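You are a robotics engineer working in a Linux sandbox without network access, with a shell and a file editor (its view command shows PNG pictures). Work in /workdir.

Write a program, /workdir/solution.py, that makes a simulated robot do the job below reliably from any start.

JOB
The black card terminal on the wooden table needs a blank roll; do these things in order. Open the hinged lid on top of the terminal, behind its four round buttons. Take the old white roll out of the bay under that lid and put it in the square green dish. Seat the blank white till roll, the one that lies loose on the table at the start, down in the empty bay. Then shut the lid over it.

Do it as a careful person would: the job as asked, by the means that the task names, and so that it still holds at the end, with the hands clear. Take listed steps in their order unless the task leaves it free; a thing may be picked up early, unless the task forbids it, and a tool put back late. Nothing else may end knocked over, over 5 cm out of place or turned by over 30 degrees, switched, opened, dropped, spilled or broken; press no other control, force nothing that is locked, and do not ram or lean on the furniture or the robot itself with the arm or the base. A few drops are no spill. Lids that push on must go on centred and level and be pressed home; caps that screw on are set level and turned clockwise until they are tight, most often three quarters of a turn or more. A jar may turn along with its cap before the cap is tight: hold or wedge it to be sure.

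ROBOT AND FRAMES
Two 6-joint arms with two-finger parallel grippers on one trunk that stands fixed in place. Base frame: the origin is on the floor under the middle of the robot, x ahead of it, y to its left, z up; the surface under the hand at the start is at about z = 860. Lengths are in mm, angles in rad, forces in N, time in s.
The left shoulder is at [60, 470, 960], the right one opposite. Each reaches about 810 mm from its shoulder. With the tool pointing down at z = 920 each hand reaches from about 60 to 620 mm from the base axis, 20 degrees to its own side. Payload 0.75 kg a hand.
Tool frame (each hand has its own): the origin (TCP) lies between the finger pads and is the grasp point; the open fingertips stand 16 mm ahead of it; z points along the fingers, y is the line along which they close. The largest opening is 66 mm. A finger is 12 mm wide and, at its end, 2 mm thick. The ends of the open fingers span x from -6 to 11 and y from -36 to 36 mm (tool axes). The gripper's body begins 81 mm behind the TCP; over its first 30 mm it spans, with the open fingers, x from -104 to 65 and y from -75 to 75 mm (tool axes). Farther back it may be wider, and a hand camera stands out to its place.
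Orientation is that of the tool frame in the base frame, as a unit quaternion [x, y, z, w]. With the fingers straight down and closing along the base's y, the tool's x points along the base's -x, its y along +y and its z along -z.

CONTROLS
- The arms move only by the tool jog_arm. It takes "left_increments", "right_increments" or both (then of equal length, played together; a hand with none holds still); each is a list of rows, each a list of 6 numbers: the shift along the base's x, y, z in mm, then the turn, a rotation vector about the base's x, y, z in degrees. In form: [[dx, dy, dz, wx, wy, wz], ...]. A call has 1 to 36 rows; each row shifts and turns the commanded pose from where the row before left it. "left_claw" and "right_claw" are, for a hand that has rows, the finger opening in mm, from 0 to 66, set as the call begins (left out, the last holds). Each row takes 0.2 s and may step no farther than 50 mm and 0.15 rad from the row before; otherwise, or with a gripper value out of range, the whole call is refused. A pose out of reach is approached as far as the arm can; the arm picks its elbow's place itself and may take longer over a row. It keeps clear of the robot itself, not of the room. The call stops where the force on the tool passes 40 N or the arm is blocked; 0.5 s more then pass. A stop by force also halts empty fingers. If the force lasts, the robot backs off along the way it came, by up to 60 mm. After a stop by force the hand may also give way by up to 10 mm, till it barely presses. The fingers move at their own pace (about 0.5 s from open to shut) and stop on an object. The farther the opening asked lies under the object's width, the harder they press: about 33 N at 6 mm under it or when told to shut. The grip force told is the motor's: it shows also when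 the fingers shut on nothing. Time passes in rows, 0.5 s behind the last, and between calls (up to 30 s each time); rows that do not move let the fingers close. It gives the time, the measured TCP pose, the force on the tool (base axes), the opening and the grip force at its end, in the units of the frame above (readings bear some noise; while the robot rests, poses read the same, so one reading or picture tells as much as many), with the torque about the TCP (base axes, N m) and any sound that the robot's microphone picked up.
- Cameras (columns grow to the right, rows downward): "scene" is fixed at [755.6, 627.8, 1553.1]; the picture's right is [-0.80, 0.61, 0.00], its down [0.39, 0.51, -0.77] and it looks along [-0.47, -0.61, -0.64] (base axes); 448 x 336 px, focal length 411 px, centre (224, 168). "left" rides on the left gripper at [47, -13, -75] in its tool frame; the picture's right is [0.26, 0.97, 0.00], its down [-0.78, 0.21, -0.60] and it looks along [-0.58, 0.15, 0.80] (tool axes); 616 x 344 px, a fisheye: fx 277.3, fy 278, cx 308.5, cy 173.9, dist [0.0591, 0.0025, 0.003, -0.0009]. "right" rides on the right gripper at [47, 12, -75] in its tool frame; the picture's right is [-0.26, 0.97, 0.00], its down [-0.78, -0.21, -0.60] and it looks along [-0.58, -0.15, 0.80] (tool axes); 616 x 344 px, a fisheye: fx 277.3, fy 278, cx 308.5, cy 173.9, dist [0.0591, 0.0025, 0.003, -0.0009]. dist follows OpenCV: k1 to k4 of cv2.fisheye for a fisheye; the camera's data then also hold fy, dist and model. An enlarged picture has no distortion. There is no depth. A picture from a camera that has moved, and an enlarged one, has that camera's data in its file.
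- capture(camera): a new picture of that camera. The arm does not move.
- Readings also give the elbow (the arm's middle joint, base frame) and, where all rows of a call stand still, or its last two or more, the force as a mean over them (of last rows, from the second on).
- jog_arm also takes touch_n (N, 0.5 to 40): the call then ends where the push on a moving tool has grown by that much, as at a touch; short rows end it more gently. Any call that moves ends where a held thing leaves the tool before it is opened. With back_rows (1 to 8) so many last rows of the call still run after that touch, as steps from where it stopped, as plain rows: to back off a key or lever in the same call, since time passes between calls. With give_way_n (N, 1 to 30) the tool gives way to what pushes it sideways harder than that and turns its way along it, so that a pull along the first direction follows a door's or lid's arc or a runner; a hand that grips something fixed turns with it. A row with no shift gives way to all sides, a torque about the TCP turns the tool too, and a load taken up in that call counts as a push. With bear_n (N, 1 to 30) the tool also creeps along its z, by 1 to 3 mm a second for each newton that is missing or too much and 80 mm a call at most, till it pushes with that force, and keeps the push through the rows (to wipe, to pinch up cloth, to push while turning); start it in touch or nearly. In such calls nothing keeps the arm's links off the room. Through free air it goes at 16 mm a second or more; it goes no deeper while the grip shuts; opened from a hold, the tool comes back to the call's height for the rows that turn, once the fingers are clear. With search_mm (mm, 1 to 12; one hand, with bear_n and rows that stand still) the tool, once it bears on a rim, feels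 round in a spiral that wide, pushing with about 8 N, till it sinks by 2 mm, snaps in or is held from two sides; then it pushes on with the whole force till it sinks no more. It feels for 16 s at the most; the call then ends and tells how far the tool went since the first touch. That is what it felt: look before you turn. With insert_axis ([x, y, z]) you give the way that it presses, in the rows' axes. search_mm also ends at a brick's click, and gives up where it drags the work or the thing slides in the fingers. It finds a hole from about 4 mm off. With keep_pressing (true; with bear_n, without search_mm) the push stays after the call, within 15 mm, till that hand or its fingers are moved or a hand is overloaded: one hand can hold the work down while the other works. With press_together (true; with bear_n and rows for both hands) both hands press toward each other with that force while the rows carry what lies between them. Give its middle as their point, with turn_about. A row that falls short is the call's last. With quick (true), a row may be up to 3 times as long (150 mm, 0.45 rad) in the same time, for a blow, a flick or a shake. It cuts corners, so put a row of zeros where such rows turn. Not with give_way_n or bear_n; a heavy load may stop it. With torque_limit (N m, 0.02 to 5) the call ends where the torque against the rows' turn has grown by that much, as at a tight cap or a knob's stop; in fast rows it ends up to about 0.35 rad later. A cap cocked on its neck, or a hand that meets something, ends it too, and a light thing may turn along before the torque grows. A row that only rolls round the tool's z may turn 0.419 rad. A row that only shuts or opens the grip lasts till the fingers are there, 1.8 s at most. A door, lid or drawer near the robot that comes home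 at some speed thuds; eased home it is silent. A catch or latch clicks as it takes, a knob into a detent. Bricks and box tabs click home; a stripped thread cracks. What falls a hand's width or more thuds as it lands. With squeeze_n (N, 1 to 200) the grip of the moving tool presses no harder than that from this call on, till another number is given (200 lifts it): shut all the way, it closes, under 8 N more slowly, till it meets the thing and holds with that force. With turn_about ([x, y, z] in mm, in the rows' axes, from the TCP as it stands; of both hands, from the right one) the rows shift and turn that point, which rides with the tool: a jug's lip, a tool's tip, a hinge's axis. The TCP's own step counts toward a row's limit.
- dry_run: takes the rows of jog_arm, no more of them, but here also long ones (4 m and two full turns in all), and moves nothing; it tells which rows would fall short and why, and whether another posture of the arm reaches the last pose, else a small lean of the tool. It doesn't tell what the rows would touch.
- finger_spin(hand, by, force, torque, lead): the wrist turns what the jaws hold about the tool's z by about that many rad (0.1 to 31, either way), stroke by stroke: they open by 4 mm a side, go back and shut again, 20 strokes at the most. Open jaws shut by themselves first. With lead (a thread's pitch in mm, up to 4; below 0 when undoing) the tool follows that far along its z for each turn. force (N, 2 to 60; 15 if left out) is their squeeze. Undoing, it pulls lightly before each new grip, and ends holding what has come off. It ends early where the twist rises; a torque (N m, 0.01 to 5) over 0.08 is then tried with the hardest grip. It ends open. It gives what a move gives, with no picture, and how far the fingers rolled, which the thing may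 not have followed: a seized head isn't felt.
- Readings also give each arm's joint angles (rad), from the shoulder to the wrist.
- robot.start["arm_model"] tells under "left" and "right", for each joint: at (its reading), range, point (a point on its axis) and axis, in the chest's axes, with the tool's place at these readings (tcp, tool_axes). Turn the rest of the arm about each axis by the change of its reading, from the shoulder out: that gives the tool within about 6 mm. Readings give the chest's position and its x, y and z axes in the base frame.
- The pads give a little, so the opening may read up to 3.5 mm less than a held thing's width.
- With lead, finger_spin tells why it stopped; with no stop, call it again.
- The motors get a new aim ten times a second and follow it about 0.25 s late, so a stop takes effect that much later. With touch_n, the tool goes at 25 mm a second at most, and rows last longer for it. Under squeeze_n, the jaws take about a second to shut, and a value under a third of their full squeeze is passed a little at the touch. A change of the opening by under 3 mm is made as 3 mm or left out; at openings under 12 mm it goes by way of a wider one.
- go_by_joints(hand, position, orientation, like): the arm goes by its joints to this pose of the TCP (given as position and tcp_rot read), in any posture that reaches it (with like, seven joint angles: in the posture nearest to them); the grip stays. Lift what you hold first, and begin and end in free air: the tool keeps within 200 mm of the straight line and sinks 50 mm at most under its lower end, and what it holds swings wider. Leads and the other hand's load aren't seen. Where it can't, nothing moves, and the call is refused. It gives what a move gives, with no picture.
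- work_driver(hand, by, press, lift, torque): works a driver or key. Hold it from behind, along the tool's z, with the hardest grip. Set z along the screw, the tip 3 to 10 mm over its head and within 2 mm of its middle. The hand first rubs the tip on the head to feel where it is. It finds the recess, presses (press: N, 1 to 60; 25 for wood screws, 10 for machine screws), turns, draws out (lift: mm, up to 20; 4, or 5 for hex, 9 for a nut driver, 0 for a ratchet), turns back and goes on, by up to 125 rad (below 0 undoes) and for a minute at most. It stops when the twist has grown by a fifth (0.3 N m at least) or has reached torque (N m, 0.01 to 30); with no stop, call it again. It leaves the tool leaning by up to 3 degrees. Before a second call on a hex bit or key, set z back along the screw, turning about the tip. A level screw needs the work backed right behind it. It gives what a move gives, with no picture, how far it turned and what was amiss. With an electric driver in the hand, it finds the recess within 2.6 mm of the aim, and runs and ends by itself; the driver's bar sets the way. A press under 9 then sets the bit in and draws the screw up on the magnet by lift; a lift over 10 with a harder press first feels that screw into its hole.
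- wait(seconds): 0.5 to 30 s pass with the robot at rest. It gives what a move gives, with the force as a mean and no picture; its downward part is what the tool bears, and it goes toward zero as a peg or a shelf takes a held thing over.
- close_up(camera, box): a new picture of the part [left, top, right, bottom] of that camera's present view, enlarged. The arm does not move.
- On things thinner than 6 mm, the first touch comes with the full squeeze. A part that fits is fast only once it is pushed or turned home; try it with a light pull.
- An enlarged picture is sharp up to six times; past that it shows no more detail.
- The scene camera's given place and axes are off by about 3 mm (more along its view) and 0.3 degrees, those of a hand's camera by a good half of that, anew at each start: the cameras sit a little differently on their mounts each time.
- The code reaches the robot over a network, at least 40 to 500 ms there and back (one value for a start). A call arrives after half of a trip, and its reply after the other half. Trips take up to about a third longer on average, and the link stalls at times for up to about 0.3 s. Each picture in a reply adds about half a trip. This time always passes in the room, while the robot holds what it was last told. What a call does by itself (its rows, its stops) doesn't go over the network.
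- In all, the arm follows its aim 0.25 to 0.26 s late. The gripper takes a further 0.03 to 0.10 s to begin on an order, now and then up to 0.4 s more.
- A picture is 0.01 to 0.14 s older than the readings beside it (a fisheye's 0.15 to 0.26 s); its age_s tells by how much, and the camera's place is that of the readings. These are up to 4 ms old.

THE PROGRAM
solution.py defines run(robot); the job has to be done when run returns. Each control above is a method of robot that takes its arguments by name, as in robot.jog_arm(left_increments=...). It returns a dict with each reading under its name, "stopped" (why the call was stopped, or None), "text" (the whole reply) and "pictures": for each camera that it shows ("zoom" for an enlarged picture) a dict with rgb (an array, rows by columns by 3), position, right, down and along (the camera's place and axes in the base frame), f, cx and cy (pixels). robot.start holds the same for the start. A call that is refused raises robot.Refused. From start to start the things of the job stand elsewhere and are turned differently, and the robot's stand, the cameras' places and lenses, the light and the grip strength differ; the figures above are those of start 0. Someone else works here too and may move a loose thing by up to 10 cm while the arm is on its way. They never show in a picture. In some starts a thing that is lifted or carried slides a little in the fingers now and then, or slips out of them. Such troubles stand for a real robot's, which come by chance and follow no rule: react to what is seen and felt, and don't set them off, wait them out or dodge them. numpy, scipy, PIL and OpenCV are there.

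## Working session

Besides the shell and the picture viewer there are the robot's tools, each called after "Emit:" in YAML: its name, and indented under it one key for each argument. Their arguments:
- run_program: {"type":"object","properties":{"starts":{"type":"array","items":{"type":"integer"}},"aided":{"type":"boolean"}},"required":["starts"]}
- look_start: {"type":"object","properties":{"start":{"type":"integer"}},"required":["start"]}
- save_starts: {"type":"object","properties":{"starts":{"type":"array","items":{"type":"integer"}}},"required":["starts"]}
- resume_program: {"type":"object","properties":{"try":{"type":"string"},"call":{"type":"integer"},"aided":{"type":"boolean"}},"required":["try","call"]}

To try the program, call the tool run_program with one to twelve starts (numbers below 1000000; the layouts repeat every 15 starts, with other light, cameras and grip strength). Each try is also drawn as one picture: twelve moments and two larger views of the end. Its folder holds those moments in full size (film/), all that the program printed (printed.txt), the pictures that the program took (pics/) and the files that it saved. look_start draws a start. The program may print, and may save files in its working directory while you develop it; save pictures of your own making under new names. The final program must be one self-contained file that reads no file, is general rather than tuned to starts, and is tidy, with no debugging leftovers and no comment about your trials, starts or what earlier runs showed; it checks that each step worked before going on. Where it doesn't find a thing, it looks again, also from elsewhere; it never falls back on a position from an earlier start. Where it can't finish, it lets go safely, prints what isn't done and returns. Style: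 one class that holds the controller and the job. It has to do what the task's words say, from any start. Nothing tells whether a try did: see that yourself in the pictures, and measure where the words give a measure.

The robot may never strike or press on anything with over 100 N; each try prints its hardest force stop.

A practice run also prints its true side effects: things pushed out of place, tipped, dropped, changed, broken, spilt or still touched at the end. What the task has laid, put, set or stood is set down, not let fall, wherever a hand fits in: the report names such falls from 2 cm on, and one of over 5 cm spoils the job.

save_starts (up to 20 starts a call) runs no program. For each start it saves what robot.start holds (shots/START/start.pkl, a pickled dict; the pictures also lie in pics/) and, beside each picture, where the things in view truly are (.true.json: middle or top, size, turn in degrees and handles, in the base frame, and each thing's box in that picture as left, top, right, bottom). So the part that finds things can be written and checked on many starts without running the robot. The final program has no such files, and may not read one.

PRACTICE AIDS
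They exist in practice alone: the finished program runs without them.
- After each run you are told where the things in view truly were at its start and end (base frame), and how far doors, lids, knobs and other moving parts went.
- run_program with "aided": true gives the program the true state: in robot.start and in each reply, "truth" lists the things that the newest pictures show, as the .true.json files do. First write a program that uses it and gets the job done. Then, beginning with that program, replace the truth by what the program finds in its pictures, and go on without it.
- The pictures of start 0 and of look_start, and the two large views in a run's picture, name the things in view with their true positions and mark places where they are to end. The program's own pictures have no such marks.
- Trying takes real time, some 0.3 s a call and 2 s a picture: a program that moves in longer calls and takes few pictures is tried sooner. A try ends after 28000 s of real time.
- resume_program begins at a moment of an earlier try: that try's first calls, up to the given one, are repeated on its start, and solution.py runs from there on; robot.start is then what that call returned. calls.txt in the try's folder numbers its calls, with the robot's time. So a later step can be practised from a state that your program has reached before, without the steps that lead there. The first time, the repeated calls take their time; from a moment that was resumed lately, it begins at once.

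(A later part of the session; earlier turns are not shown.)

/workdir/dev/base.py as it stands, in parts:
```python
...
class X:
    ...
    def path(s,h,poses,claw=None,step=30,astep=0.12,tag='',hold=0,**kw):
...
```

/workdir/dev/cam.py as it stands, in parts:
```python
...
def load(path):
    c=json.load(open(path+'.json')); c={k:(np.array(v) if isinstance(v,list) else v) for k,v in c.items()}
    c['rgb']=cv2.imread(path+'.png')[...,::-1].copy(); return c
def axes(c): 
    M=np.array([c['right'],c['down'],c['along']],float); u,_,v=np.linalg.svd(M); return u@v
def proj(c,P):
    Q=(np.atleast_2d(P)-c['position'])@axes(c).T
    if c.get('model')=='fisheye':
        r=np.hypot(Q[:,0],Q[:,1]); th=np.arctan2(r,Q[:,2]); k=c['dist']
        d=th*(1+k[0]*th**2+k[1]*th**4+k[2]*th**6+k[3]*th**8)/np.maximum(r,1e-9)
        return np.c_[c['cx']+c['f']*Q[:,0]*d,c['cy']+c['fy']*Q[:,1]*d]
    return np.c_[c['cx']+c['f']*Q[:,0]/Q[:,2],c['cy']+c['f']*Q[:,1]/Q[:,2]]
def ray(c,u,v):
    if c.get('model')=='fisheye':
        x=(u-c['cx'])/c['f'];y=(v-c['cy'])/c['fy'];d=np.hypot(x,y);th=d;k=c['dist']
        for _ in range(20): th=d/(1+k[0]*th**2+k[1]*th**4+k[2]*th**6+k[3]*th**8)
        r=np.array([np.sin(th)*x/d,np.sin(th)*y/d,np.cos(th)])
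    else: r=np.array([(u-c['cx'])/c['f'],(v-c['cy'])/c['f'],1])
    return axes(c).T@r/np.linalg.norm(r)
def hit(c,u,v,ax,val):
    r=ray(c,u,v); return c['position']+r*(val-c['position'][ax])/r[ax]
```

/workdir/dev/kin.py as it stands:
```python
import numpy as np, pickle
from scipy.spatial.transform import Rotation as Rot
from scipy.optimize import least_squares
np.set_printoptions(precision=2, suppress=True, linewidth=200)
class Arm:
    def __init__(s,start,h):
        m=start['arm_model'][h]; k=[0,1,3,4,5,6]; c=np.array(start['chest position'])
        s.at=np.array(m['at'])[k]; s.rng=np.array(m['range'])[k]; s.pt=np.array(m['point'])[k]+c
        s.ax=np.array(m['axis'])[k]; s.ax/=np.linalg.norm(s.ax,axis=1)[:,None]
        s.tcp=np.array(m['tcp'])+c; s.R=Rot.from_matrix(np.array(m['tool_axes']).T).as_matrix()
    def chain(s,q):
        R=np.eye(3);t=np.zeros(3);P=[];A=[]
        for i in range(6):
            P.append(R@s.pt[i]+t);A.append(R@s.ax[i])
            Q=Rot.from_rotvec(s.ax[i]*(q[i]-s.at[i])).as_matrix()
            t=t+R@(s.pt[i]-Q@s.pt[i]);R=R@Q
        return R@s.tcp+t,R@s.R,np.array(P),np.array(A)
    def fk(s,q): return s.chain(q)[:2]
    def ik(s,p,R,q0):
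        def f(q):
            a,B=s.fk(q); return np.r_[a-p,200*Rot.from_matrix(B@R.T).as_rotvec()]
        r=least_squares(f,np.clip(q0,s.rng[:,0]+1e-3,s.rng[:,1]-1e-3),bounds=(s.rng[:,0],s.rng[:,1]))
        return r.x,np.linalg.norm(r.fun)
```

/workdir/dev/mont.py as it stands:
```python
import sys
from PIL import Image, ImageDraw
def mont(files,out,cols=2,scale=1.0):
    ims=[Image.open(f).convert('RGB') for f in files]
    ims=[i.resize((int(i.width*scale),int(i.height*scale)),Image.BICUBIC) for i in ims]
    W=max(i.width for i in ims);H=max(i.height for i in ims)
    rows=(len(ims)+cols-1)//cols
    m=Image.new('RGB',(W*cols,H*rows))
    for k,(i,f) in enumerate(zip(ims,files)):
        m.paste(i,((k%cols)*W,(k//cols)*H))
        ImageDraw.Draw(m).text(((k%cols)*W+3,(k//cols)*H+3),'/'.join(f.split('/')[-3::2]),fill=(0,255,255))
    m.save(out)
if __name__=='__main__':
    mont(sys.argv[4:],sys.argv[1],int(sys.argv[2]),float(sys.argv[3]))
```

Emit:
resume_program:
  try: "004_start0"
  call: 47
  aided: true

```text
start 0: the program ran to its end; ended at 54 s after 21 calls; force stops 0; side effects: none; picture: runs/006_start0/film.png
truly, at the start (base frame, mm): card terminal lid middle [494.0, 76.0, 962.0], turned to -0.0 degrees (shut 0.0, open 100.0); foam dish middle [478.0, 286.0, 877.0], turned 92.0 degrees; till roll middle [342.0, -251.0, 880.0], turned 180.0 degrees; card terminal cancel button middle [345.0, 100.0, 921.0], slid to -0.0 (shut 0.0, open 6.0); card terminal enter button middle [345.0, 50.0, 921.0], slid to -0.0 (shut 0.0, open 6.0); card terminal hundred button middle [405.0, 100.0, 921.0], slid to -0.0 (shut 0.0, open 6.0); card terminal fifty button middle [405.0, 50.0, 921.0], slid to -0.0 (shut 0.0, open 6.0);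 card terminal middle [425.0, 20.0, 915.0], turned -90.0 degrees; card terminal cord middle [546.0, -160.0, 898.0]; card terminal plug middle [530.0, -220.0, 881.0], turned 90.0 degrees
truly, at the end (base frame, mm): card terminal lid middle [545.0, 76.0, 1020.0], turned to 86.3 degrees (shut 0.0, open 100.0); till roll middle [497.0, 75.0, 918.0], turned 0.0 degrees; foam dish middle [478.0, 286.0, 877.0], turned 92.0 degrees; till roll middle [342.0, -251.0, 880.0], turned 180.0 degrees; card terminal roll bay top [498.0, 75.0, 898.0], turned -90.0 degrees; card terminal enter button middle [346.0, 50.0, 921.0], slid to -0.0 (shut 0.0, open 6.0); card terminal cancel button middle [346.0, 100.0, 921.0], slid to -0.0 (shut 0.0, open 6.0); card terminal fifty button middle [406.0, 50.0, 921.0], slid to -0.0 (shut 0.0, open 6.0); card terminal hundred button middle [406.0, 100.0, 921.0], slid to -0.0 (shut 0.0, open 6.0); card terminal middle [425.0, 20.0, 915.0], turned -90.0 degrees; card terminal cord middle [546.0, -160.0, 898.0]; card terminal plug middle [530.0, -220.0, 881.0], turned 90.0 degrees; garland table hook drawer middle [494.0, -101.0, 734.0], slid to 0.0 (shut 0.0, open 330.0); microfibre cloth middle [439.0, -479.0, 863.0], its own corners [[613.0, -639.0, 863.0], [598.0, -317.0, 863.0], [276.0, -325.0, 861.0], [290.0, -648.0, 863.0]], 100% lying open; chrysanthemum head middle [668.0, 135.0, 879.0], turned -16.0 degrees; marigold head middle [668.0, -104.0, 879.0], turned -113.0 degrees
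truly, parts that move: card terminal lid turns from 0 (shut) to 100 (open) degrees: -0 at the start, -0 to 86.3 on the way, 86.3 at the end; card terminal cancel button slides from 0 (shut) to 6 (open) mm: -0 at the start, -0 to -0 on the way, -0 at the end; card terminal enter button slides from 0 (shut) to 6 (open) mm: -0 at the start, -0 to -0 on the way, -0 at the end; card terminal hundred button slides from 0 (shut) to 6 (open) mm: -0 at the start, -0 to -0 on the way, -0 at the end; card terminal fifty button slides from 0 (shut) to 6 (open) mm: -0 at the start, -0 to -0 on the way, -0 at the end; garland table tissue drawer slides from 0 (shut) to 330 (open) mm: 0 at the start, 0 to 0 on the way, 0 at the end; garland table hook drawer slides from 0 (shut) to 330 (open) mm: 0 at the start, 0 to 0 on the way, 0 at the end
a left aim [ 400.  150. 1080.] err [-11.7  11.9   2.2] rot [ 2.2 -0.9 -2.3] F [-8.0, 7.2, -3.1] w 65.6 0.0 q [0.75, -0.02, 0.0, 1.6, 0.0, 1.06, 3.06] t 42.5 None ['left hand out of reach, approached as far as the arm can: row 8 (row 8: joint 6 at its end (1 is at the shoulder); short by 6.0 mm and 0.052 rad)']
b left aim [ 480.   70. 1050.] err [-10.2  11.9   0.5] rot [ 2.1 -1.  -2.4] F [-16.5, 15.5, -8.6] w 65.6 0.1 q [0.76, 0.39, 0.0, 1.15, 0.0, 1.1, 3.06] t 44.4 None []
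c left aim [ 400.   40. 1050.] err [ -5.8   9.5 -14.1] rot [ 2.7 -0.2 -1.9] F [15.3, -17.5, 5.3] w 65.6 0.1 q [0.87, 0.3, 0.0, 1.34, 0.08, 1.03, 2.64] t 46.5 None []
d left aim [ 490.   60. 1010.] err [-12.8  11.2  -0.1] rot [ 1.5 -1.1 -2.3] F [-17.5, 14.2, -6.0] w 65.6 0.0 q [0.71, 0.44, 0.0, 1.2, 0.18, 1.01, 2.43] t 48.5 None []
e left aim [ 450.   90. 1040.] err [ -5.6   6.2 -15. ] rot [ 1.9  1.  -2.3] F [17.0, -14.0, 2.2] w 65.6 0.1 q [0.77, 0.37, 0.0, 1.22, 0.02, 1.18, 1.04] t 52.2 None []
f left aim [ 350.   30. 1040.] err [ -7.7   7.2 -14. ] rot [ 2.4  0.7 -2.6] F [11.2, -15.5, 3.3] w 65.6 0.1 q [1.03, 0.31, 0.0, 1.31, -0.09, 1.17, 1.32] t 54.1 None []
```

```bash
cd /workdir; P=runs/006_start0/pics; ls $P/*zoom.png | tr '\n' ' '; python3 dev/mont.py m.png 3 1 $(ls $P/*zoom.png | tail -6); python3 dev/mont.py m2.png 2 2 $(ls $P/*zoom.png | tail -8 | head -2)
```

```text
runs/006_start0/pics/056_zoom.png runs/006_start0/pics/057_zoom.png runs/006_start0/pics/060_zoom.png runs/006_start0/pics/063_zoom.png runs/006_start0/pics/067_zoom.png runs/006_start0/pics/070_zoom.png runs/006_start0/pics/074_zoom.png runs/006_start0/pics/077_zoom.png 
```

View /workdir/m.png

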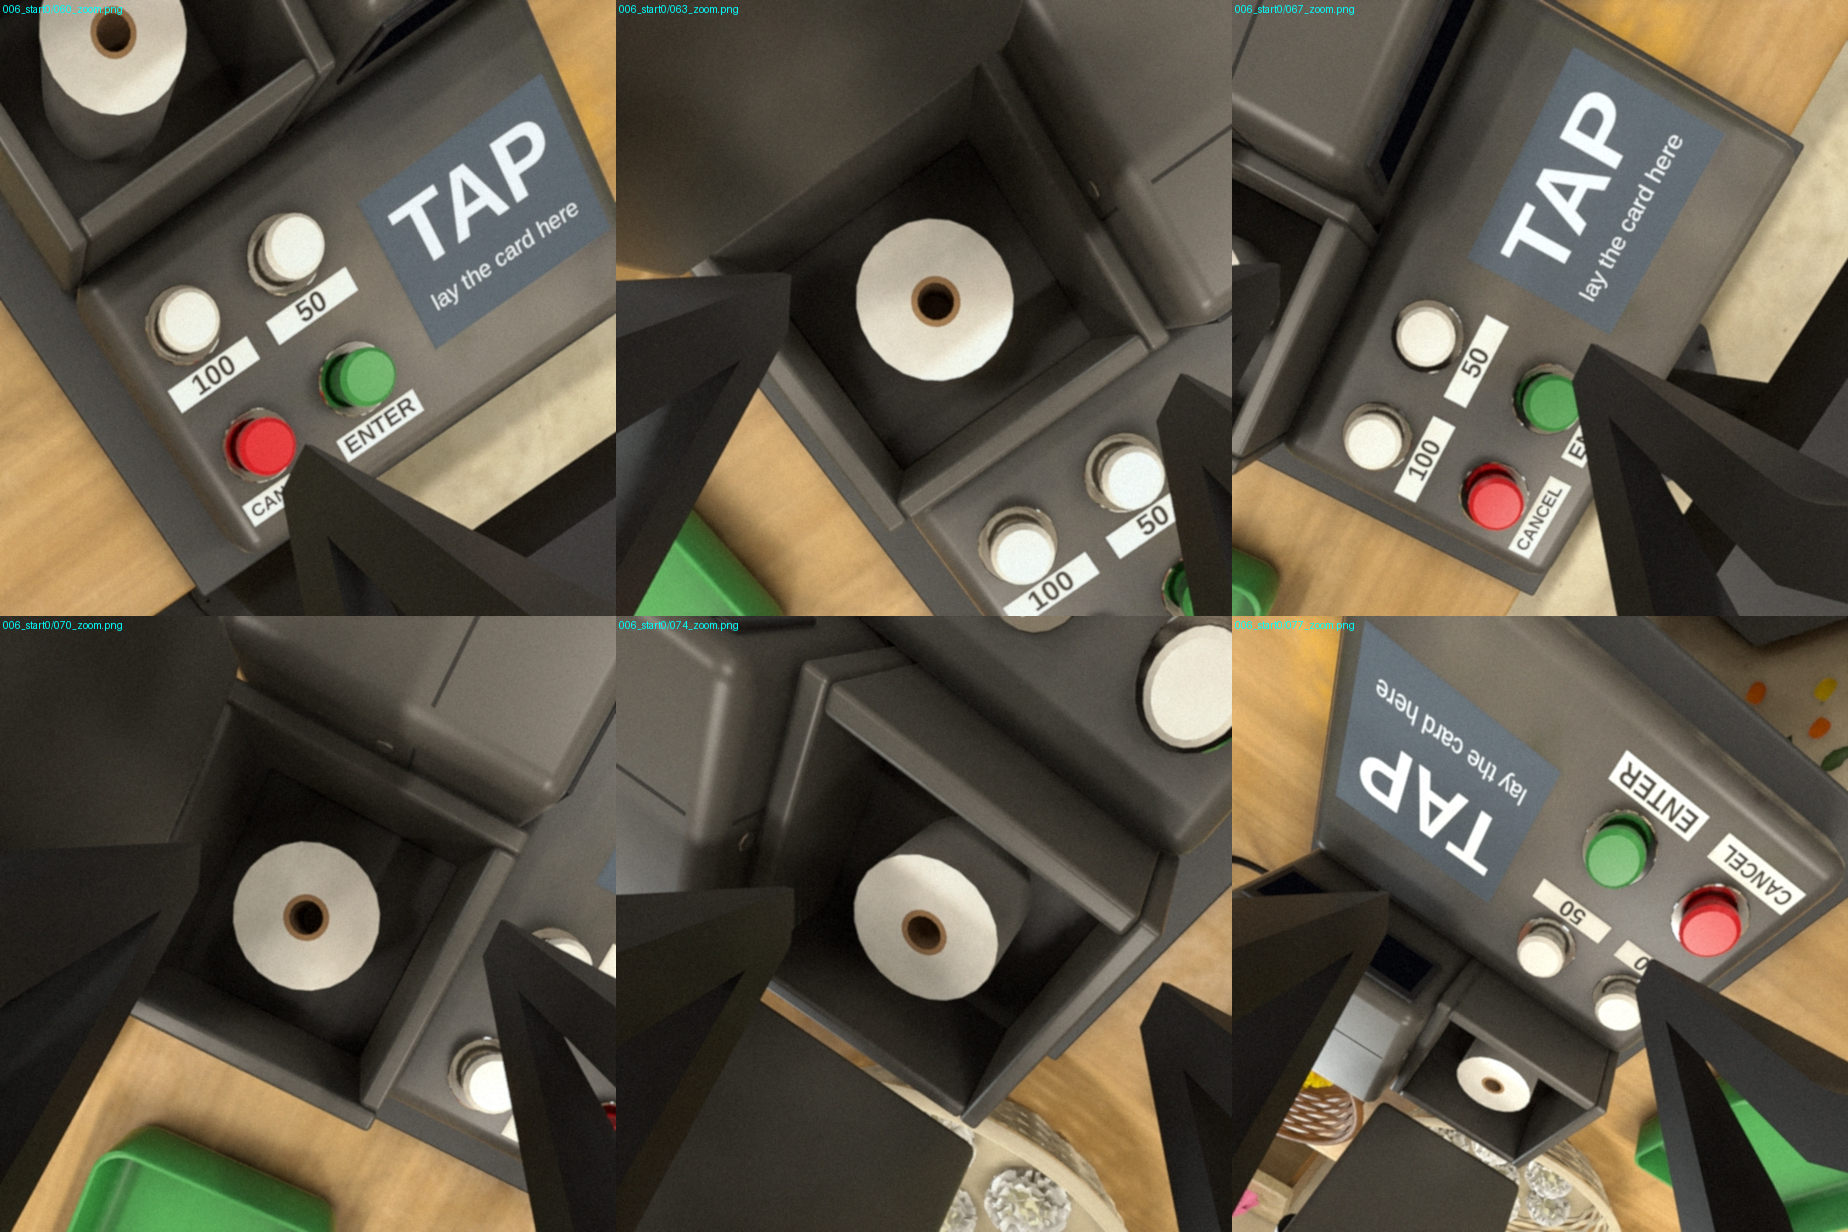

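View /workdir/m2.png

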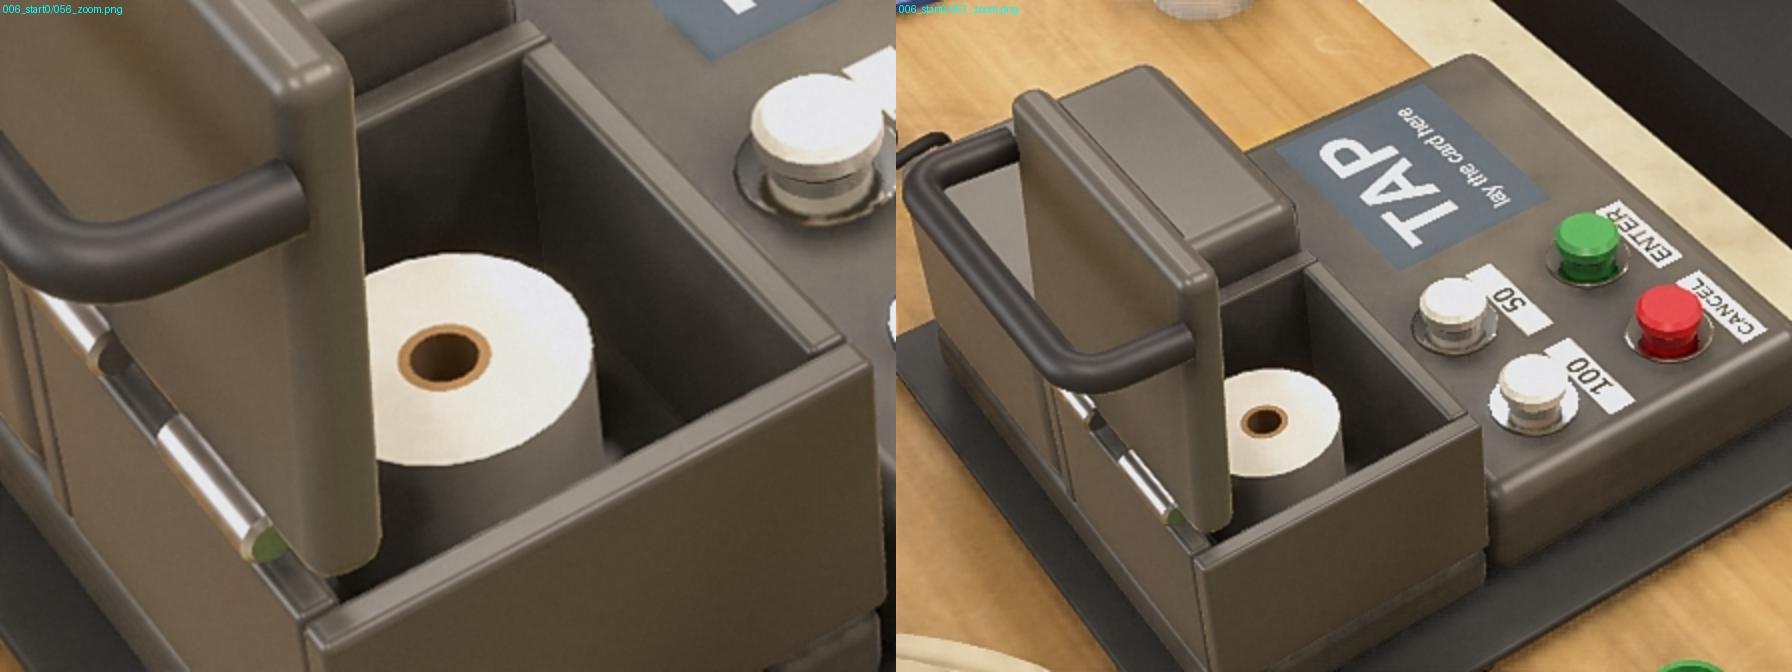

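```bash
cd /workdir; cat > dev/ba.py <<'EOF'
import sys; sys.path.insert(0,'dev')
from cam import *
from scipy.optimize import least_squares
from scipy.spatial.transform import Rotation as Rot
def quad(n,pts): return {n+k:p for k,p in zip(['a','b','c','d'],pts) if p}
O={
'060':((0,0),1,dict(g=(367,376),r=(266,446),b50=(294,246),b100=(188,319),roll=(113,32),**quad('L50',[(266,323),(346,267),(357,288),(279,344)]),**quad('L100',[(168,391),(248,337),(259,358),(181,412)]),**quad('LE',[(337,444),(414,389),(424,408),(349,461)]),**quad('LT',[(356,198),(541,73),(611,229),(436,349)]))),
'063':((616,0),1,dict(b50=(1134,479),b100=(1023,553),L50a=(1106,538),L50d=(1120,559),L100b=(1086,552),L100c=(1099,573),roll=(935,300),fRR=(968,138),fFR=(1091,335),fFL=(902,470),oFR=(1169,338),oFL=(895,532))),
'067':((1232,0),1,dict(g=(1551,403),r=(1494,501),b50=(1426,338),b100=(1373,440),**quad('L50',[(1444,395),(1487,316),(1509,327),(1466,408)]),**quad('L100',[(1394,490),(1434,415),(1455,427),(1416,502)]),**quad('LC',[(1509,548),(1551,476),(1569,486),(1527,559)]),**quad('LT',[(1469,259),(1574,47),(1724,129),(1611,334)]))),
'077':((1232,616),1,dict(g=(1615,858),r=(1710,927),b50=(1541,955),b100=(1617,1004),roll=(1492,1084),**quad('LE',[(1694,840),(1609,777),(1625,750),(1709,815)]),**quad('LC',[(1791,914),(1708,857),(1725,834),(1806,893)]),**quad('L50',[(1599,942),(1533,896),(1544,878),(1611,926)]),**quad('LT',[(1494,901),(1336,796),(1363,622),(1560,773)]),oFL=(1606,1113),oRL=(1515,1167))),
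'057':((896,0),2,dict(g=(1588,231),r=(1669,305),b50=(1452,298),b100=(1535,375),roll=(1264,421),**quad('LT',[(1404,268),(1275,144),(1421,84),(1549,199)]),oFR=(1317,260),oFL=(1484,424),oRL=(1198,563))),
}
known=dict(g=[345.6,50,925],r=[345.6,100,925],b50=[405.6,50,925],b100=[405.6,100,925],roll=[497,75,938])
names=sorted({n for o in O.values() for n in o[2]})
C={k:load('runs/006_start0/pics/%s_zoom'%k) for k in O}
def adj(c,x):
    d=dict(c);M=axes(c)@Rot.from_rotvec(x[3:]).as_matrix().T;d['right'],d['down'],d['along']=M;d['position']=c['position']+x[:3];return d
X0={}
for n in names:
    for k,(off,sc,o) in O.items():
        if n in o: X0[n]=hit(C[k],(o[n][0]-off[0])/sc,(o[n][1]-off[1])/sc,2,955 if n[0]=='o' else 898 if n[0]=='f' else 908)
def res(x):
    P=dict(zip(names,x[6*len(O):].reshape(-1,3)));r=[]
    for i,(k,(off,sc,o)) in enumerate(O.items()):
        c=adj(C[k],x[6*i:6*i+6]); r+=list(x[6*i:6*i+3]/10)+list(x[6*i+3:6*i+6]/0.05)
        for n,p in o.items(): r+=list(proj(c,P[n])[0]-(np.array(p)-off)/sc)
    for n,p in known.items(): r+=list((P[n]-p)/(0.3 if n!='roll' else 0.6))
    for n in names:
        if n[0]=='f': r.append((P[n][2]-898)/.3)
    return np.array(r)
if __name__=='__main__':
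    s=least_squares(res,np.r_[np.zeros(6*len(O)),np.array([X0[n] for n in names]).ravel()]);print(np.sqrt(np.mean(s.fun**2)))
    for n,p in zip(names,s.x[6*len(O):].reshape(-1,3)): print(n,p)
    A={}
    for i,k in enumerate(O): print(k,s.x[6*i:6*i+3],np.degrees(s.x[6*i+3:6*i+6])); A[k]=adj(C[k],s.x[6*i:6*i+6])
    pickle.dump(A,open('dev/ba.pkl','wb'))
    c=A['057'];H=lambda u,v,a,b: print(hit(c,(u-896)/2,v/2,a,b))
    for z in (954,956,958): print(z);H(1305,275,2,z);H(1453,421,2,z);H(1212,547,2,z)
    c=load('runs/003_start0/pics/008_left')
    for uv in [(220,88),(219,101),(394,133),(386,152)]:
        c=load('runs/002_start0/pics/000_left');s0=pickle.load(open('shots/0/start.pkl','rb'));R=Rot.from_quat(s0['left_tcp_rot']).as_matrix()
        o=R.T@(c['position']-s0['left_position']);d=R.T@ray(c,*uv);print(o,o+d*(16-o[2])/d[2])
EOF
python3 dev/ba.py
```

```text
0.9628884508707954
L100a [386.6 120.3 915.6]
L100b [386.4  80.1 913.6]
L100c [376.1  80.6 913.8]
L100d [375.7 120.4 916. ]
L50a [386.7  70.4 913.5]
L50b [386.8  30.9 914.2]
L50c [376.6  30.6 913.2]
L50d [376.   70.3 913.9]
LCa [325.5 122.  914.1]
LCb [327.3  80.  916.8]
LCc [317.9  79.4 916.3]
LCd [316.5 119.8 915.8]
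LEa [326.2  71.4 915.7]
LEb [327.3  30.5 914.4]
LEc [317.4  30.1 913.4]
LEd [316.7  69.8 914.3]
LTa [405.7  13.7 911.7]
LTb [406.3 -75.1 911.7]
LTc [337.6 -76.6 910.6]
LTd [336.6  13.3 912.9]
b100 [405.4  99.9 924.7]
b50 [405.3  50.3 925.1]
fFL [454.3 121.5 898. ]
fFR [454.8  28.1 898. ]
fRR [541.6  27.8 898. ]
g [345.9  50.1 925.1]
oFL [446.3 128.5 952.7]
oFR [443.5  17.2 939.5]
oRL [551.6 126.6 952.3]
r [345.6  99.8 925. ]
roll [497.9  74.9 938.6]
060 [-1.4 -0.9  1.8] [1.9 1.5 0.2]
063 [4.1 6.6 1.7] [-0.2  1.9 -0.3]
067 [-0.3 -3.8  3.4] [2.9 0.6 0.2]
077 [5.4 3.4 3.9] [1.8 1.8 0.1]
057 [10.4 -7.  11. ] [1.  0.4 0.2]
954
[457.5  35.8 954. ]
[455.  124.3 954. ]
[545.5 124.9 954. ]
956
[458.5  37.7 956. ]
[456.  125.9 956. ]
[546.2 126.5 956. ]
958
[459.5  39.6 958. ]
[457.1 127.6 958. ]
[546.9 128.1 958. ]
[ 46.7 -13.1 -74.4] [  9.5 -35.   16. ]
[ 46.7 -13.1 -74.4] [  4.5 -34.8  16. ]
[ 46.7 -13.1 -74.4] [ 8.3 30.3 16. ]
[ 46.7 -13.1 -74.4] [-0.4 30.7 16. ]
```

```bash
cd /workdir; sed -i 's/,oFR=(1169,338),oFL=(895,532))/,oFL=(899,528))/; s/oFR=(1317,260),//' dev/ba.py; sed -i 's|r+=list(x\[6\*i:6\*i+3\]/10)+list(x\[6\*i+3:6\*i+6\]/0.05)|r+=list(x[6*i:6*i+3]/(3 if k=="057" else 6))+list(x[6*i+3:6*i+6]/(0.005 if k=="057" else 0.05))|' dev/ba.py; python3 dev/ba.py | sed -n '21,50p'; cat > dev/t.py <<'EOF'
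import sys; sys.path.insert(0,'dev')
from cam import *
A=pickle.load(open('dev/ba.pkl','rb'))
out=[]
for k,sc in (('060',1.3),('063',1.3),('057',1.78)):
    c=A[k];im=cv2.resize((255*(c['rgb'][...,::-1]/255.)**0.6).astype(np.uint8),None,fx=sc,fy=sc,interpolation=cv2.INTER_CUBIC)
    def poly(P,col): cv2.polylines(im,[((proj(c,np.array(P,float))*sc-0.5)*16).astype(np.int32)],True,col,1,cv2.LINE_AA,4)
    def rect(x0,x1,y0,y1,z,col): poly([[x0,y0,z],[x1,y0,z],[x1,y1,z],[x0,y1,z]],col)
    rect(453,543,29,121,953,(0,0,255));rect(447,549,23,127,953,(0,255,0));rect(453,543,29,121,898,(255,0,0))
    t=np.linspace(0,6.28,40);poly(np.c_[497.5+25*np.cos(t),75+25*np.sin(t),938+0*t],(255,0,255))
    o=np.zeros((801,801,3),np.uint8);o[:im.shape[0],:im.shape[1]]=im[:801,:801];out.append(o)
cv2.imwrite('m.png',np.hstack(out[1:]))
EOF
python3 dev/t.py
```

```text
LTd [336.7  13.3 913.4]
b100 [405.4  99.8 924.6]
b50 [405.2  50.2 925.1]
fFL [454.5 122.1 898. ]
fFR [455.5  28.  898. ]
fRR [543.3  27.7 898. ]
g [345.9  50.1 925.1]
oFL [445.7 127.7 952. ]
oRL [550.2 126.2 952.2]
r [345.6  99.8 924.9]
roll [497.8  75.  938.8]
060 [-1.8  1.4  0.6] [1.3 1.4 0.2]
063 [0.7 6.8 4. ] [-0.2  1.   0. ]
067 [-0.8 -1.8  3.5] [2.3 0.5 0.2]
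077 [5.5 5.5 3.7] [1.2 1.7 0. ]
057 [ 3.1 -1.1  1.3] [ 0.1 -0.   0.2]
954
[456.3  35.6 954. ]
[454.6 124.8 954. ]
[544.1 124.7 954. ]
956
[457.3  37.5 956. ]
[455.6 126.4 956. ]
[544.8 126.4 956. ]
958
[458.3  39.5 958. ]
[456.6 128.1 958. ]
[545.5 128.1 958. ]
[ 46.7 -13.1 -74.4] [  9.5 -35.   16. ]
[ 46.7 -13.1 -74.4] [  4.5 -34.8  16. ]
```

View /workdir/m.png

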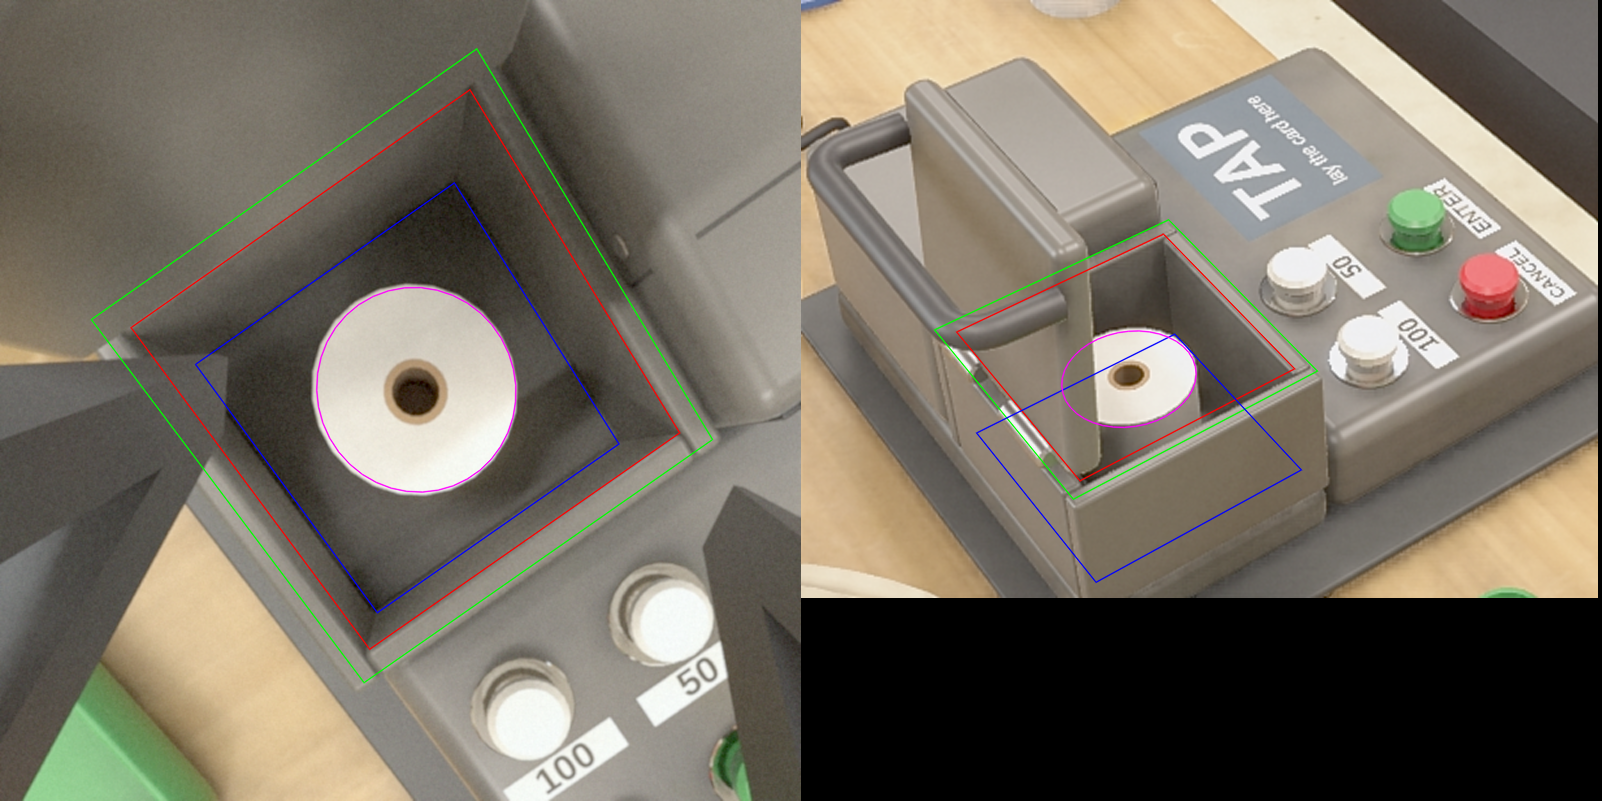

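```bash
cd /workdir; cat > dev/opt.py <<'EOF'
import numpy as np
from scipy.spatial.transform import Rotation as Rot
np.set_printoptions(precision=1, suppress=True, linewidth=200)
def frame(z,xhint):
    z=np.array(z,float);z/=np.linalg.norm(z);x=np.array(xhint,float);x-=z*(x@z);x/=np.linalg.norm(x);return np.c_[x,np.cross(z,x),z]
def finger_edges(w):
    E=[]
    for s in (1,-1):
        for x0,sx in ((0.5,-0.42),(10.5,0.18)):
            E.append((np.array([x0,s*(w/2+2),16]),np.array([sx,s*0.46,-1])))
    return E
def clearance(p,R,w,rim=952.5):
    c=1e9
    for a,d in finger_edges(w):
        A=p+R@a;D=R@d
        if D[2]<=0.05: return -99
        t=max(0,(rim-A[2])/D[2]);Q=A+t*D
        c=min(c,45-abs(Q[0]),46-abs(Q[1]))
    return c
def best(sh,hg,w=57,cam=1,reach=600):
    out=[]
    for yaw in range(-90,1,5):
      u=np.array([np.cos(np.radians(yaw)),np.sin(np.radians(yaw)),0])
      for tilt in range(-10,45,1):
        t=np.radians(tilt);z=u*np.sin(t)+[0,0,-np.cos(t)];R=frame(z,cam*u)
        low=np.array([0.5,0,16]) if (cam>0)==(tilt>=0) else np.array([10.5,0,16])
        p=np.array([0,0,938-hg])+u*0-R@low
        if np.linalg.norm(p-200*z-sh)>reach: continue
        out.append((round(clearance(p,R,w),1),yaw,tilt))
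    return sorted(out)[::-1][:3]
for name,b,sy in [('2',(497.5,125),470),('0',(497.5,75),470),('1',(497.5,25),470),('8',(547.5,75),470),('10',(547.5,25),470),('4',(497.5,-25),470)]:
    sh=np.array([60-b[0],sy-b[1],960])
    for cam in (1,-1):
        print(name,'cam far' if cam>0 else 'cam near',[ (hg,best(sh,hg,cam=cam)[0]) for hg in (6,10,14)])
EOF
python3 dev/opt.py
```

```text
2 cam far [(6, (np.float64(8.8), -45, 5)), (10, (np.float64(6.5), -45, 4)), (14, (np.float64(4.4), -45, 2))]
2 cam near [(6, (np.float64(9.4), -45, 15)), (10, (np.float64(7.1), -45, 13)), (14, (np.float64(4.9), -45, 13))]
0 cam far [(6, (np.float64(8.5), -45, 6)), (10, (np.float64(6.0), -45, 5)), (14, (np.float64(3.2), -45, 5))]
0 cam near [(6, (np.float64(9.4), -45, 15)), (10, (np.float64(7.1), -45, 13)), (14, (np.float64(4.9), -45, 13))]
1 cam far [(6, (np.float64(4.9), -45, 14)), (10, (np.float64(1.3), 0, 20)), (14, (np.float64(-1.0), 0, 20))]
1 cam near [(6, (np.float64(8.6), -45, 17)), (10, (np.float64(5.7), -45, 17)), (14, (np.float64(2.8), -45, 17))]
8 cam far [(6, (np.float64(4.4), -45, 15)), (10, (np.float64(1.6), 0, 19)), (14, (np.float64(-0.7), 0, 19))]
8 cam near [(6, (np.float64(8.2), -45, 18)), (10, (np.float64(5.2), -45, 18)), (14, (np.float64(2.3), -45, 18))]
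10 cam far [(6, (np.float64(0.0), 0, 33)), (10, (np.float64(-2.5), 0, 32)), (14, (np.float64(-5.5), 0, 32))]
10 cam near [(6, (np.float64(4.7), -45, 26)), (10, (np.float64(1.0), -45, 26)), (14, (np.float64(-2.6), -45, 26))]
4 cam far [(6, (np.float64(-0.6), -90, 32)), (10, (np.float64(-3.5), -90, 32)), (14, (np.float64(-6.5), -90, 32))]
4 cam near [(6, (np.float64(4.2), -45, 27)), (10, (np.float64(1.0), -45, 26)), (14, (np.float64(-2.6), -45, 26))]
```

```bash
cd /workdir; cat > dev/t.py <<'EOF'
import sys; sys.path.insert(0,'dev')
from kin import *
np.set_printoptions(precision=1, suppress=True, linewidth=200,formatter={'float':lambda v:'%6.1f'%v})
s=pickle.load(open('shots/0/start.pkl','rb'))
L=Arm(s,'left');qp=None
for run in ['005_start0']:
  for tag,rep,cmd in pickle.load(open(f'runs/{run}/log.pkl','rb')):
    if 'left_position' not in rep: continue
    q=np.array(rep['left_joint angles'])[[0,1,3,4,5,6]]
    qc,e=L.ik(cmd['left'][0],cmd['left'][1].as_matrix(),q)
    p,R,P,A=L.chain(q)
    tau=np.array([A[i]@(np.cross((p-P[i])/1000,rep['left_force'])+rep['left_ft_torque']) for i in range(6)])
    if qp is not None: print('%5s'%tag,'moved',(q-qp)*1000,'cmd-q',(qc-q)*1000,'tau',-tau)
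    qp=q
EOF
python3 dev/t.py
```

```text
 park moved [   0.0    0.0    1.0    0.0    0.0    0.0] cmd-q [   0.5   -0.4   -0.6    0.9    1.7    0.0] tau [  -0.1    0.3    0.5    0.0    0.3   -0.0]
  via moved [-644.0 -620.0  884.0  199.0 -949.0 1784.0] cmd-q [ -16.5  -21.7   30.1   37.8  -41.5  -34.8] tau [   0.2    0.4    5.0   -0.4    2.9   -0.1]
 face moved [-426.0  269.0  441.0 1840.0 -117.0 -1264.0] cmd-q [   0.3   31.9   15.5   51.9   45.1  -65.8] tau [  -0.2    2.7    3.1   -0.8   -0.6    0.1]
 grip moved [   0.0    2.0    2.0    0.0    4.0   -7.0] cmd-q [   0.3   29.9   13.5   51.9   41.1  -58.8] tau [  -0.9    2.1    1.7   -0.3   -0.6    0.1]
 grip moved [   0.0    0.0    0.0    0.0    0.0    0.0] cmd-q [   0.3   29.9   13.5   51.9   41.1  -58.8] tau [  -0.2    0.8    0.2   -0.0   -0.3   -0.0]
 side moved [   2.0    3.0   19.0   57.0   19.0 -1614.0] cmd-q [  -2.2   27.3   -6.1   -6.8   23.1  -14.5] tau [   0.4    1.9    2.4   -0.8   -0.7    0.0]
  via moved [ 527.0    4.0 -701.0 -1941.0  317.0 -234.0] cmd-q [  17.0  -12.7   -1.9  -30.2  -15.9   11.0] tau [   0.2   -2.4   -3.9    0.3   -1.4   -0.0]
   p0 moved [ 178.0  426.0 -367.0  -83.0  -83.0  173.0] cmd-q [  14.1    9.9  -14.0  -26.5  -17.0   18.3] tau [   0.1   -2.3   -6.4    0.1   -4.5    0.0]
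   m0 moved [   2.0   17.0  -52.0   -2.0   28.0    5.0] cmd-q [  12.8    5.9  -13.8  -25.5   -6.3   15.9] tau [   0.5   -3.2   -7.3    0.3   -4.5   -0.0]
    w moved [   2.0    0.0   -4.0    0.0    1.0    0.0] cmd-q [  10.8    5.9   -9.8  -25.5   -7.3   15.9] tau [   0.1   -2.4   -6.4    0.1   -4.2   -0.0]
   m1 moved [   8.0   14.0   -7.0   -4.0    0.0    9.0] cmd-q [  13.4    5.2   -8.9  -26.5  -14.8   18.0] tau [   0.4   -2.2   -6.6    0.3   -4.8    0.0]
   m2 moved [ -57.0   -2.0   39.0   27.0  -47.0  -67.0] cmd-q [   7.9    5.2    8.5  -22.2  -18.7   13.8] tau [  -0.1    3.4    3.2   -0.1    1.0    0.0]
   m3 moved [  91.0  -17.0   52.0  -41.0   -2.0  100.0] cmd-q [  11.7  -33.4    2.5  -27.4  -11.8   18.5] tau [   0.5    1.3    6.9   -0.0    4.8   -0.0]
   m4 moved [  14.0  -52.0  134.0   -7.0  -83.0   12.0] cmd-q [  12.1  -37.6   14.5  -26.6  -18.8   20.5] tau [   0.5    0.5    5.9   -0.0    4.0   -0.0]
    w moved [   1.0   -4.0    7.0    0.0   -4.0    2.0] cmd-q [  11.1  -33.6    7.5  -26.6  -14.8   18.5] tau [   0.9    0.9    5.8    0.1    3.8   -0.0]
   m5 moved [ -21.0   30.0 -127.0    7.0   70.0  -23.0] cmd-q [   3.8   11.6  -21.8  -20.5   -3.1   11.9] tau [  -0.4   -2.2   -6.3    0.1   -4.0    0.0]
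   m6 moved [ -69.0    1.0   -4.0   32.0   12.0  -73.0] cmd-q [   7.2    3.9  -17.1  -20.8   -5.9   13.1] tau [  -0.4   -2.3   -5.6    0.1   -3.3    0.0]
   m7 moved [  17.0  109.0 -192.0   -9.0   79.0   26.0] cmd-q [  14.7    5.8  -19.6  -25.4   -2.8   18.5] tau [   0.3   -2.9   -7.0    0.2   -4.7   -0.0]
   m8 moved [  10.0  -40.0  131.0   -2.0  -61.0    5.0] cmd-q [  11.8  -39.0    5.8  -25.3  -13.7   17.4] tau [   1.0    1.2    6.5    0.0    4.7   -0.0]
    w moved [   0.0   -6.0    7.0    0.0   -4.0    2.0] cmd-q [  11.8  -33.0   -1.2  -25.3   -9.7   15.4] tau [   1.1    1.1    6.2    0.2    4.4    0.0]
   m9 moved [  11.0  -12.0    4.0   -5.0    0.0    9.0] cmd-q [  11.3  -32.8    2.8  -25.5   -6.4   18.1] tau [   0.8    0.5    6.0    0.0    5.0   -0.0]
  m10 moved [   0.0   -2.0    7.0    0.0    2.0    0.0] cmd-q [  10.4  -33.5    3.8  -25.0  -13.6   16.9] tau [   1.1    1.0    6.6    0.1    4.9   -0.0]
  m11 moved [  -4.0   -1.0   -5.0    0.0    5.0   -4.0] cmd-q [   5.7  -21.6  -12.8  -21.0   -7.5   11.8] tau [  -0.8   -4.2   -4.4   -0.1   -1.6    0.0]
  m12 moved [   0.0    0.0   -2.0    0.0    2.0    2.0] cmd-q [  12.5  -29.5   -3.2  -24.2   -9.5   17.3] tau [   0.7   -2.5   -0.4    0.2    1.0    0.0]
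    w moved [   2.0    0.0    0.0    0.0    0.0    0.0] cmd-q [  10.5  -29.5   -3.2  -24.2   -9.5   17.3] tau [   0.5   -2.1    0.3    0.1    1.3    0.0]
  m13 moved [  -2.0   -2.0  -40.0    0.0   19.0    0.0] cmd-q [   9.2    0.9  -13.5  -23.1   -6.5   14.7] tau [   0.0   -3.0   -6.6    0.2   -4.0    0.0]
  m14 moved [  -7.0    0.0   14.0    4.0   -9.0   -9.0] cmd-q [   6.4  -16.6   11.5  -22.0  -18.6   12.0] tau [  -0.5    2.3    4.8   -0.3    2.8   -0.0]
  m15 moved [   0.0    0.0   10.0    0.0    0.0    0.0] cmd-q [   9.9  -35.4   12.9  -23.8  -11.3   16.2] tau [   0.1    0.9    6.1   -0.1    4.9    0.0]
  m16 moved [   4.0    0.0   21.0    0.0  -22.0    4.0] cmd-q [  12.1  -23.6    7.2  -26.2  -16.6   17.6] tau [   0.7    1.6    5.5    0.0    3.6    0.0]
    w moved [   0.0    0.0    0.0    0.0    0.0    0.0] cmd-q [  12.1  -23.6    7.2  -26.2  -16.6   17.6] tau [   0.8    1.5    5.0    0.1    3.2   -0.0]
  m17 moved [   0.0    0.0  -16.0    0.0   21.0    0.0] cmd-q [  12.1  -22.3   -5.6  -26.7  -10.3   18.9] tau [   0.1   -4.0   -4.7    0.1   -2.0   -0.0]
  m18 moved [   3.0    0.0    9.0   -2.0   -7.0    5.0] cmd-q [  14.8  -34.9   17.7  -27.1  -23.1   19.2] tau [   0.4    1.3    6.0   -0.1    4.1   -0.0]
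  m19 moved [  -3.0   -2.0  -14.0    0.0    1.0   -3.0] cmd-q [   6.5   -9.1   -4.1  -21.9  -11.6   10.5] tau [  -0.8   -3.0   -5.5   -0.0   -3.0   -0.0]
  m20 moved [   5.0    2.0   -2.0   -2.0    2.0    5.0] cmd-q [  13.9  -13.2    1.0  -25.8  -15.3   18.9] tau [   0.2   -1.7   -2.5    0.1   -1.2   -0.0]
    w moved [   2.0   -2.0   -1.0    0.0    0.0    0.0] cmd-q [  11.9  -11.2    2.0  -25.8  -15.3   18.9] tau [   0.4   -0.9   -2.0    0.1   -1.2    0.0]
  m21 moved [  -7.0    0.0   22.0    2.0   -7.0   -9.0] cmd-q [   5.2  -30.8    9.6  -21.1  -17.5   12.5] tau [   0.1    1.4    6.1   -0.0    4.2    0.0]
  m22 moved [   0.0    0.0    4.0    0.0  -10.0    2.0] cmd-q [  12.1  -21.6    5.2  -24.2  -16.6   17.6] tau [   0.6    1.7    5.5    0.0    3.5    0.0]
  m23 moved [   0.0    0.0  -16.0    0.0   19.0    2.0] cmd-q [  12.1  -20.3   -7.6  -24.7   -8.3   16.9] tau [   0.4   -3.9   -4.7    0.2   -2.0    0.0]
 grip moved [   0.0    0.0   -2.0   -2.0    2.0    1.0] cmd-q [  12.1  -20.3   -5.6  -22.7  -10.3   15.9] tau [   0.5   -1.6   -1.4    0.1   -0.5   -0.0]
 grip moved [   2.0    0.0    0.0    0.0   -2.0    0.0] cmd-q [  10.1  -20.3   -5.6  -22.7   -8.3   15.9] tau [   0.2   -0.6    0.3   -0.0    0.3   -0.0]
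```

```bash
cd /workdir; cat > dev/t.py <<'EOF'
import sys; sys.path.insert(0,'dev')
from cam import *
A=pickle.load(open('dev/ba.pkl','rb'))
c=A['067'];S=6
xs=np.arange(450,280,-1/S);ys=np.arange(150,-110,-1/S)
X,Y=np.meshgrid(xs,ys,indexing='ij')
uv=proj(c,np.c_[X.ravel(),Y.ravel(),np.full(X.size,913.)]).astype(np.float32)-0.5
im=cv2.remap(c['rgb'][...,::-1],uv[:,0].reshape(X.shape),uv[:,1].reshape(X.shape),cv2.INTER_CUBIC)
for x in range(280,451,10):
    r=int((450-x)*S);cv2.line(im,(0,r),(12,r),(0,255,255));cv2.putText(im,str(x),(14,r+4),0,0.4,(0,255,255))
for y in range(-110,151,10):
    r=int((150-y)*S);cv2.line(im,(r,0),(r,12),(0,255,255));cv2.putText(im,str(y),(r-10,24),0,0.4,(0,255,255))
cv2.imwrite('m.png',im)
EOF
python3 dev/t.py
```

```text
(no output)
```

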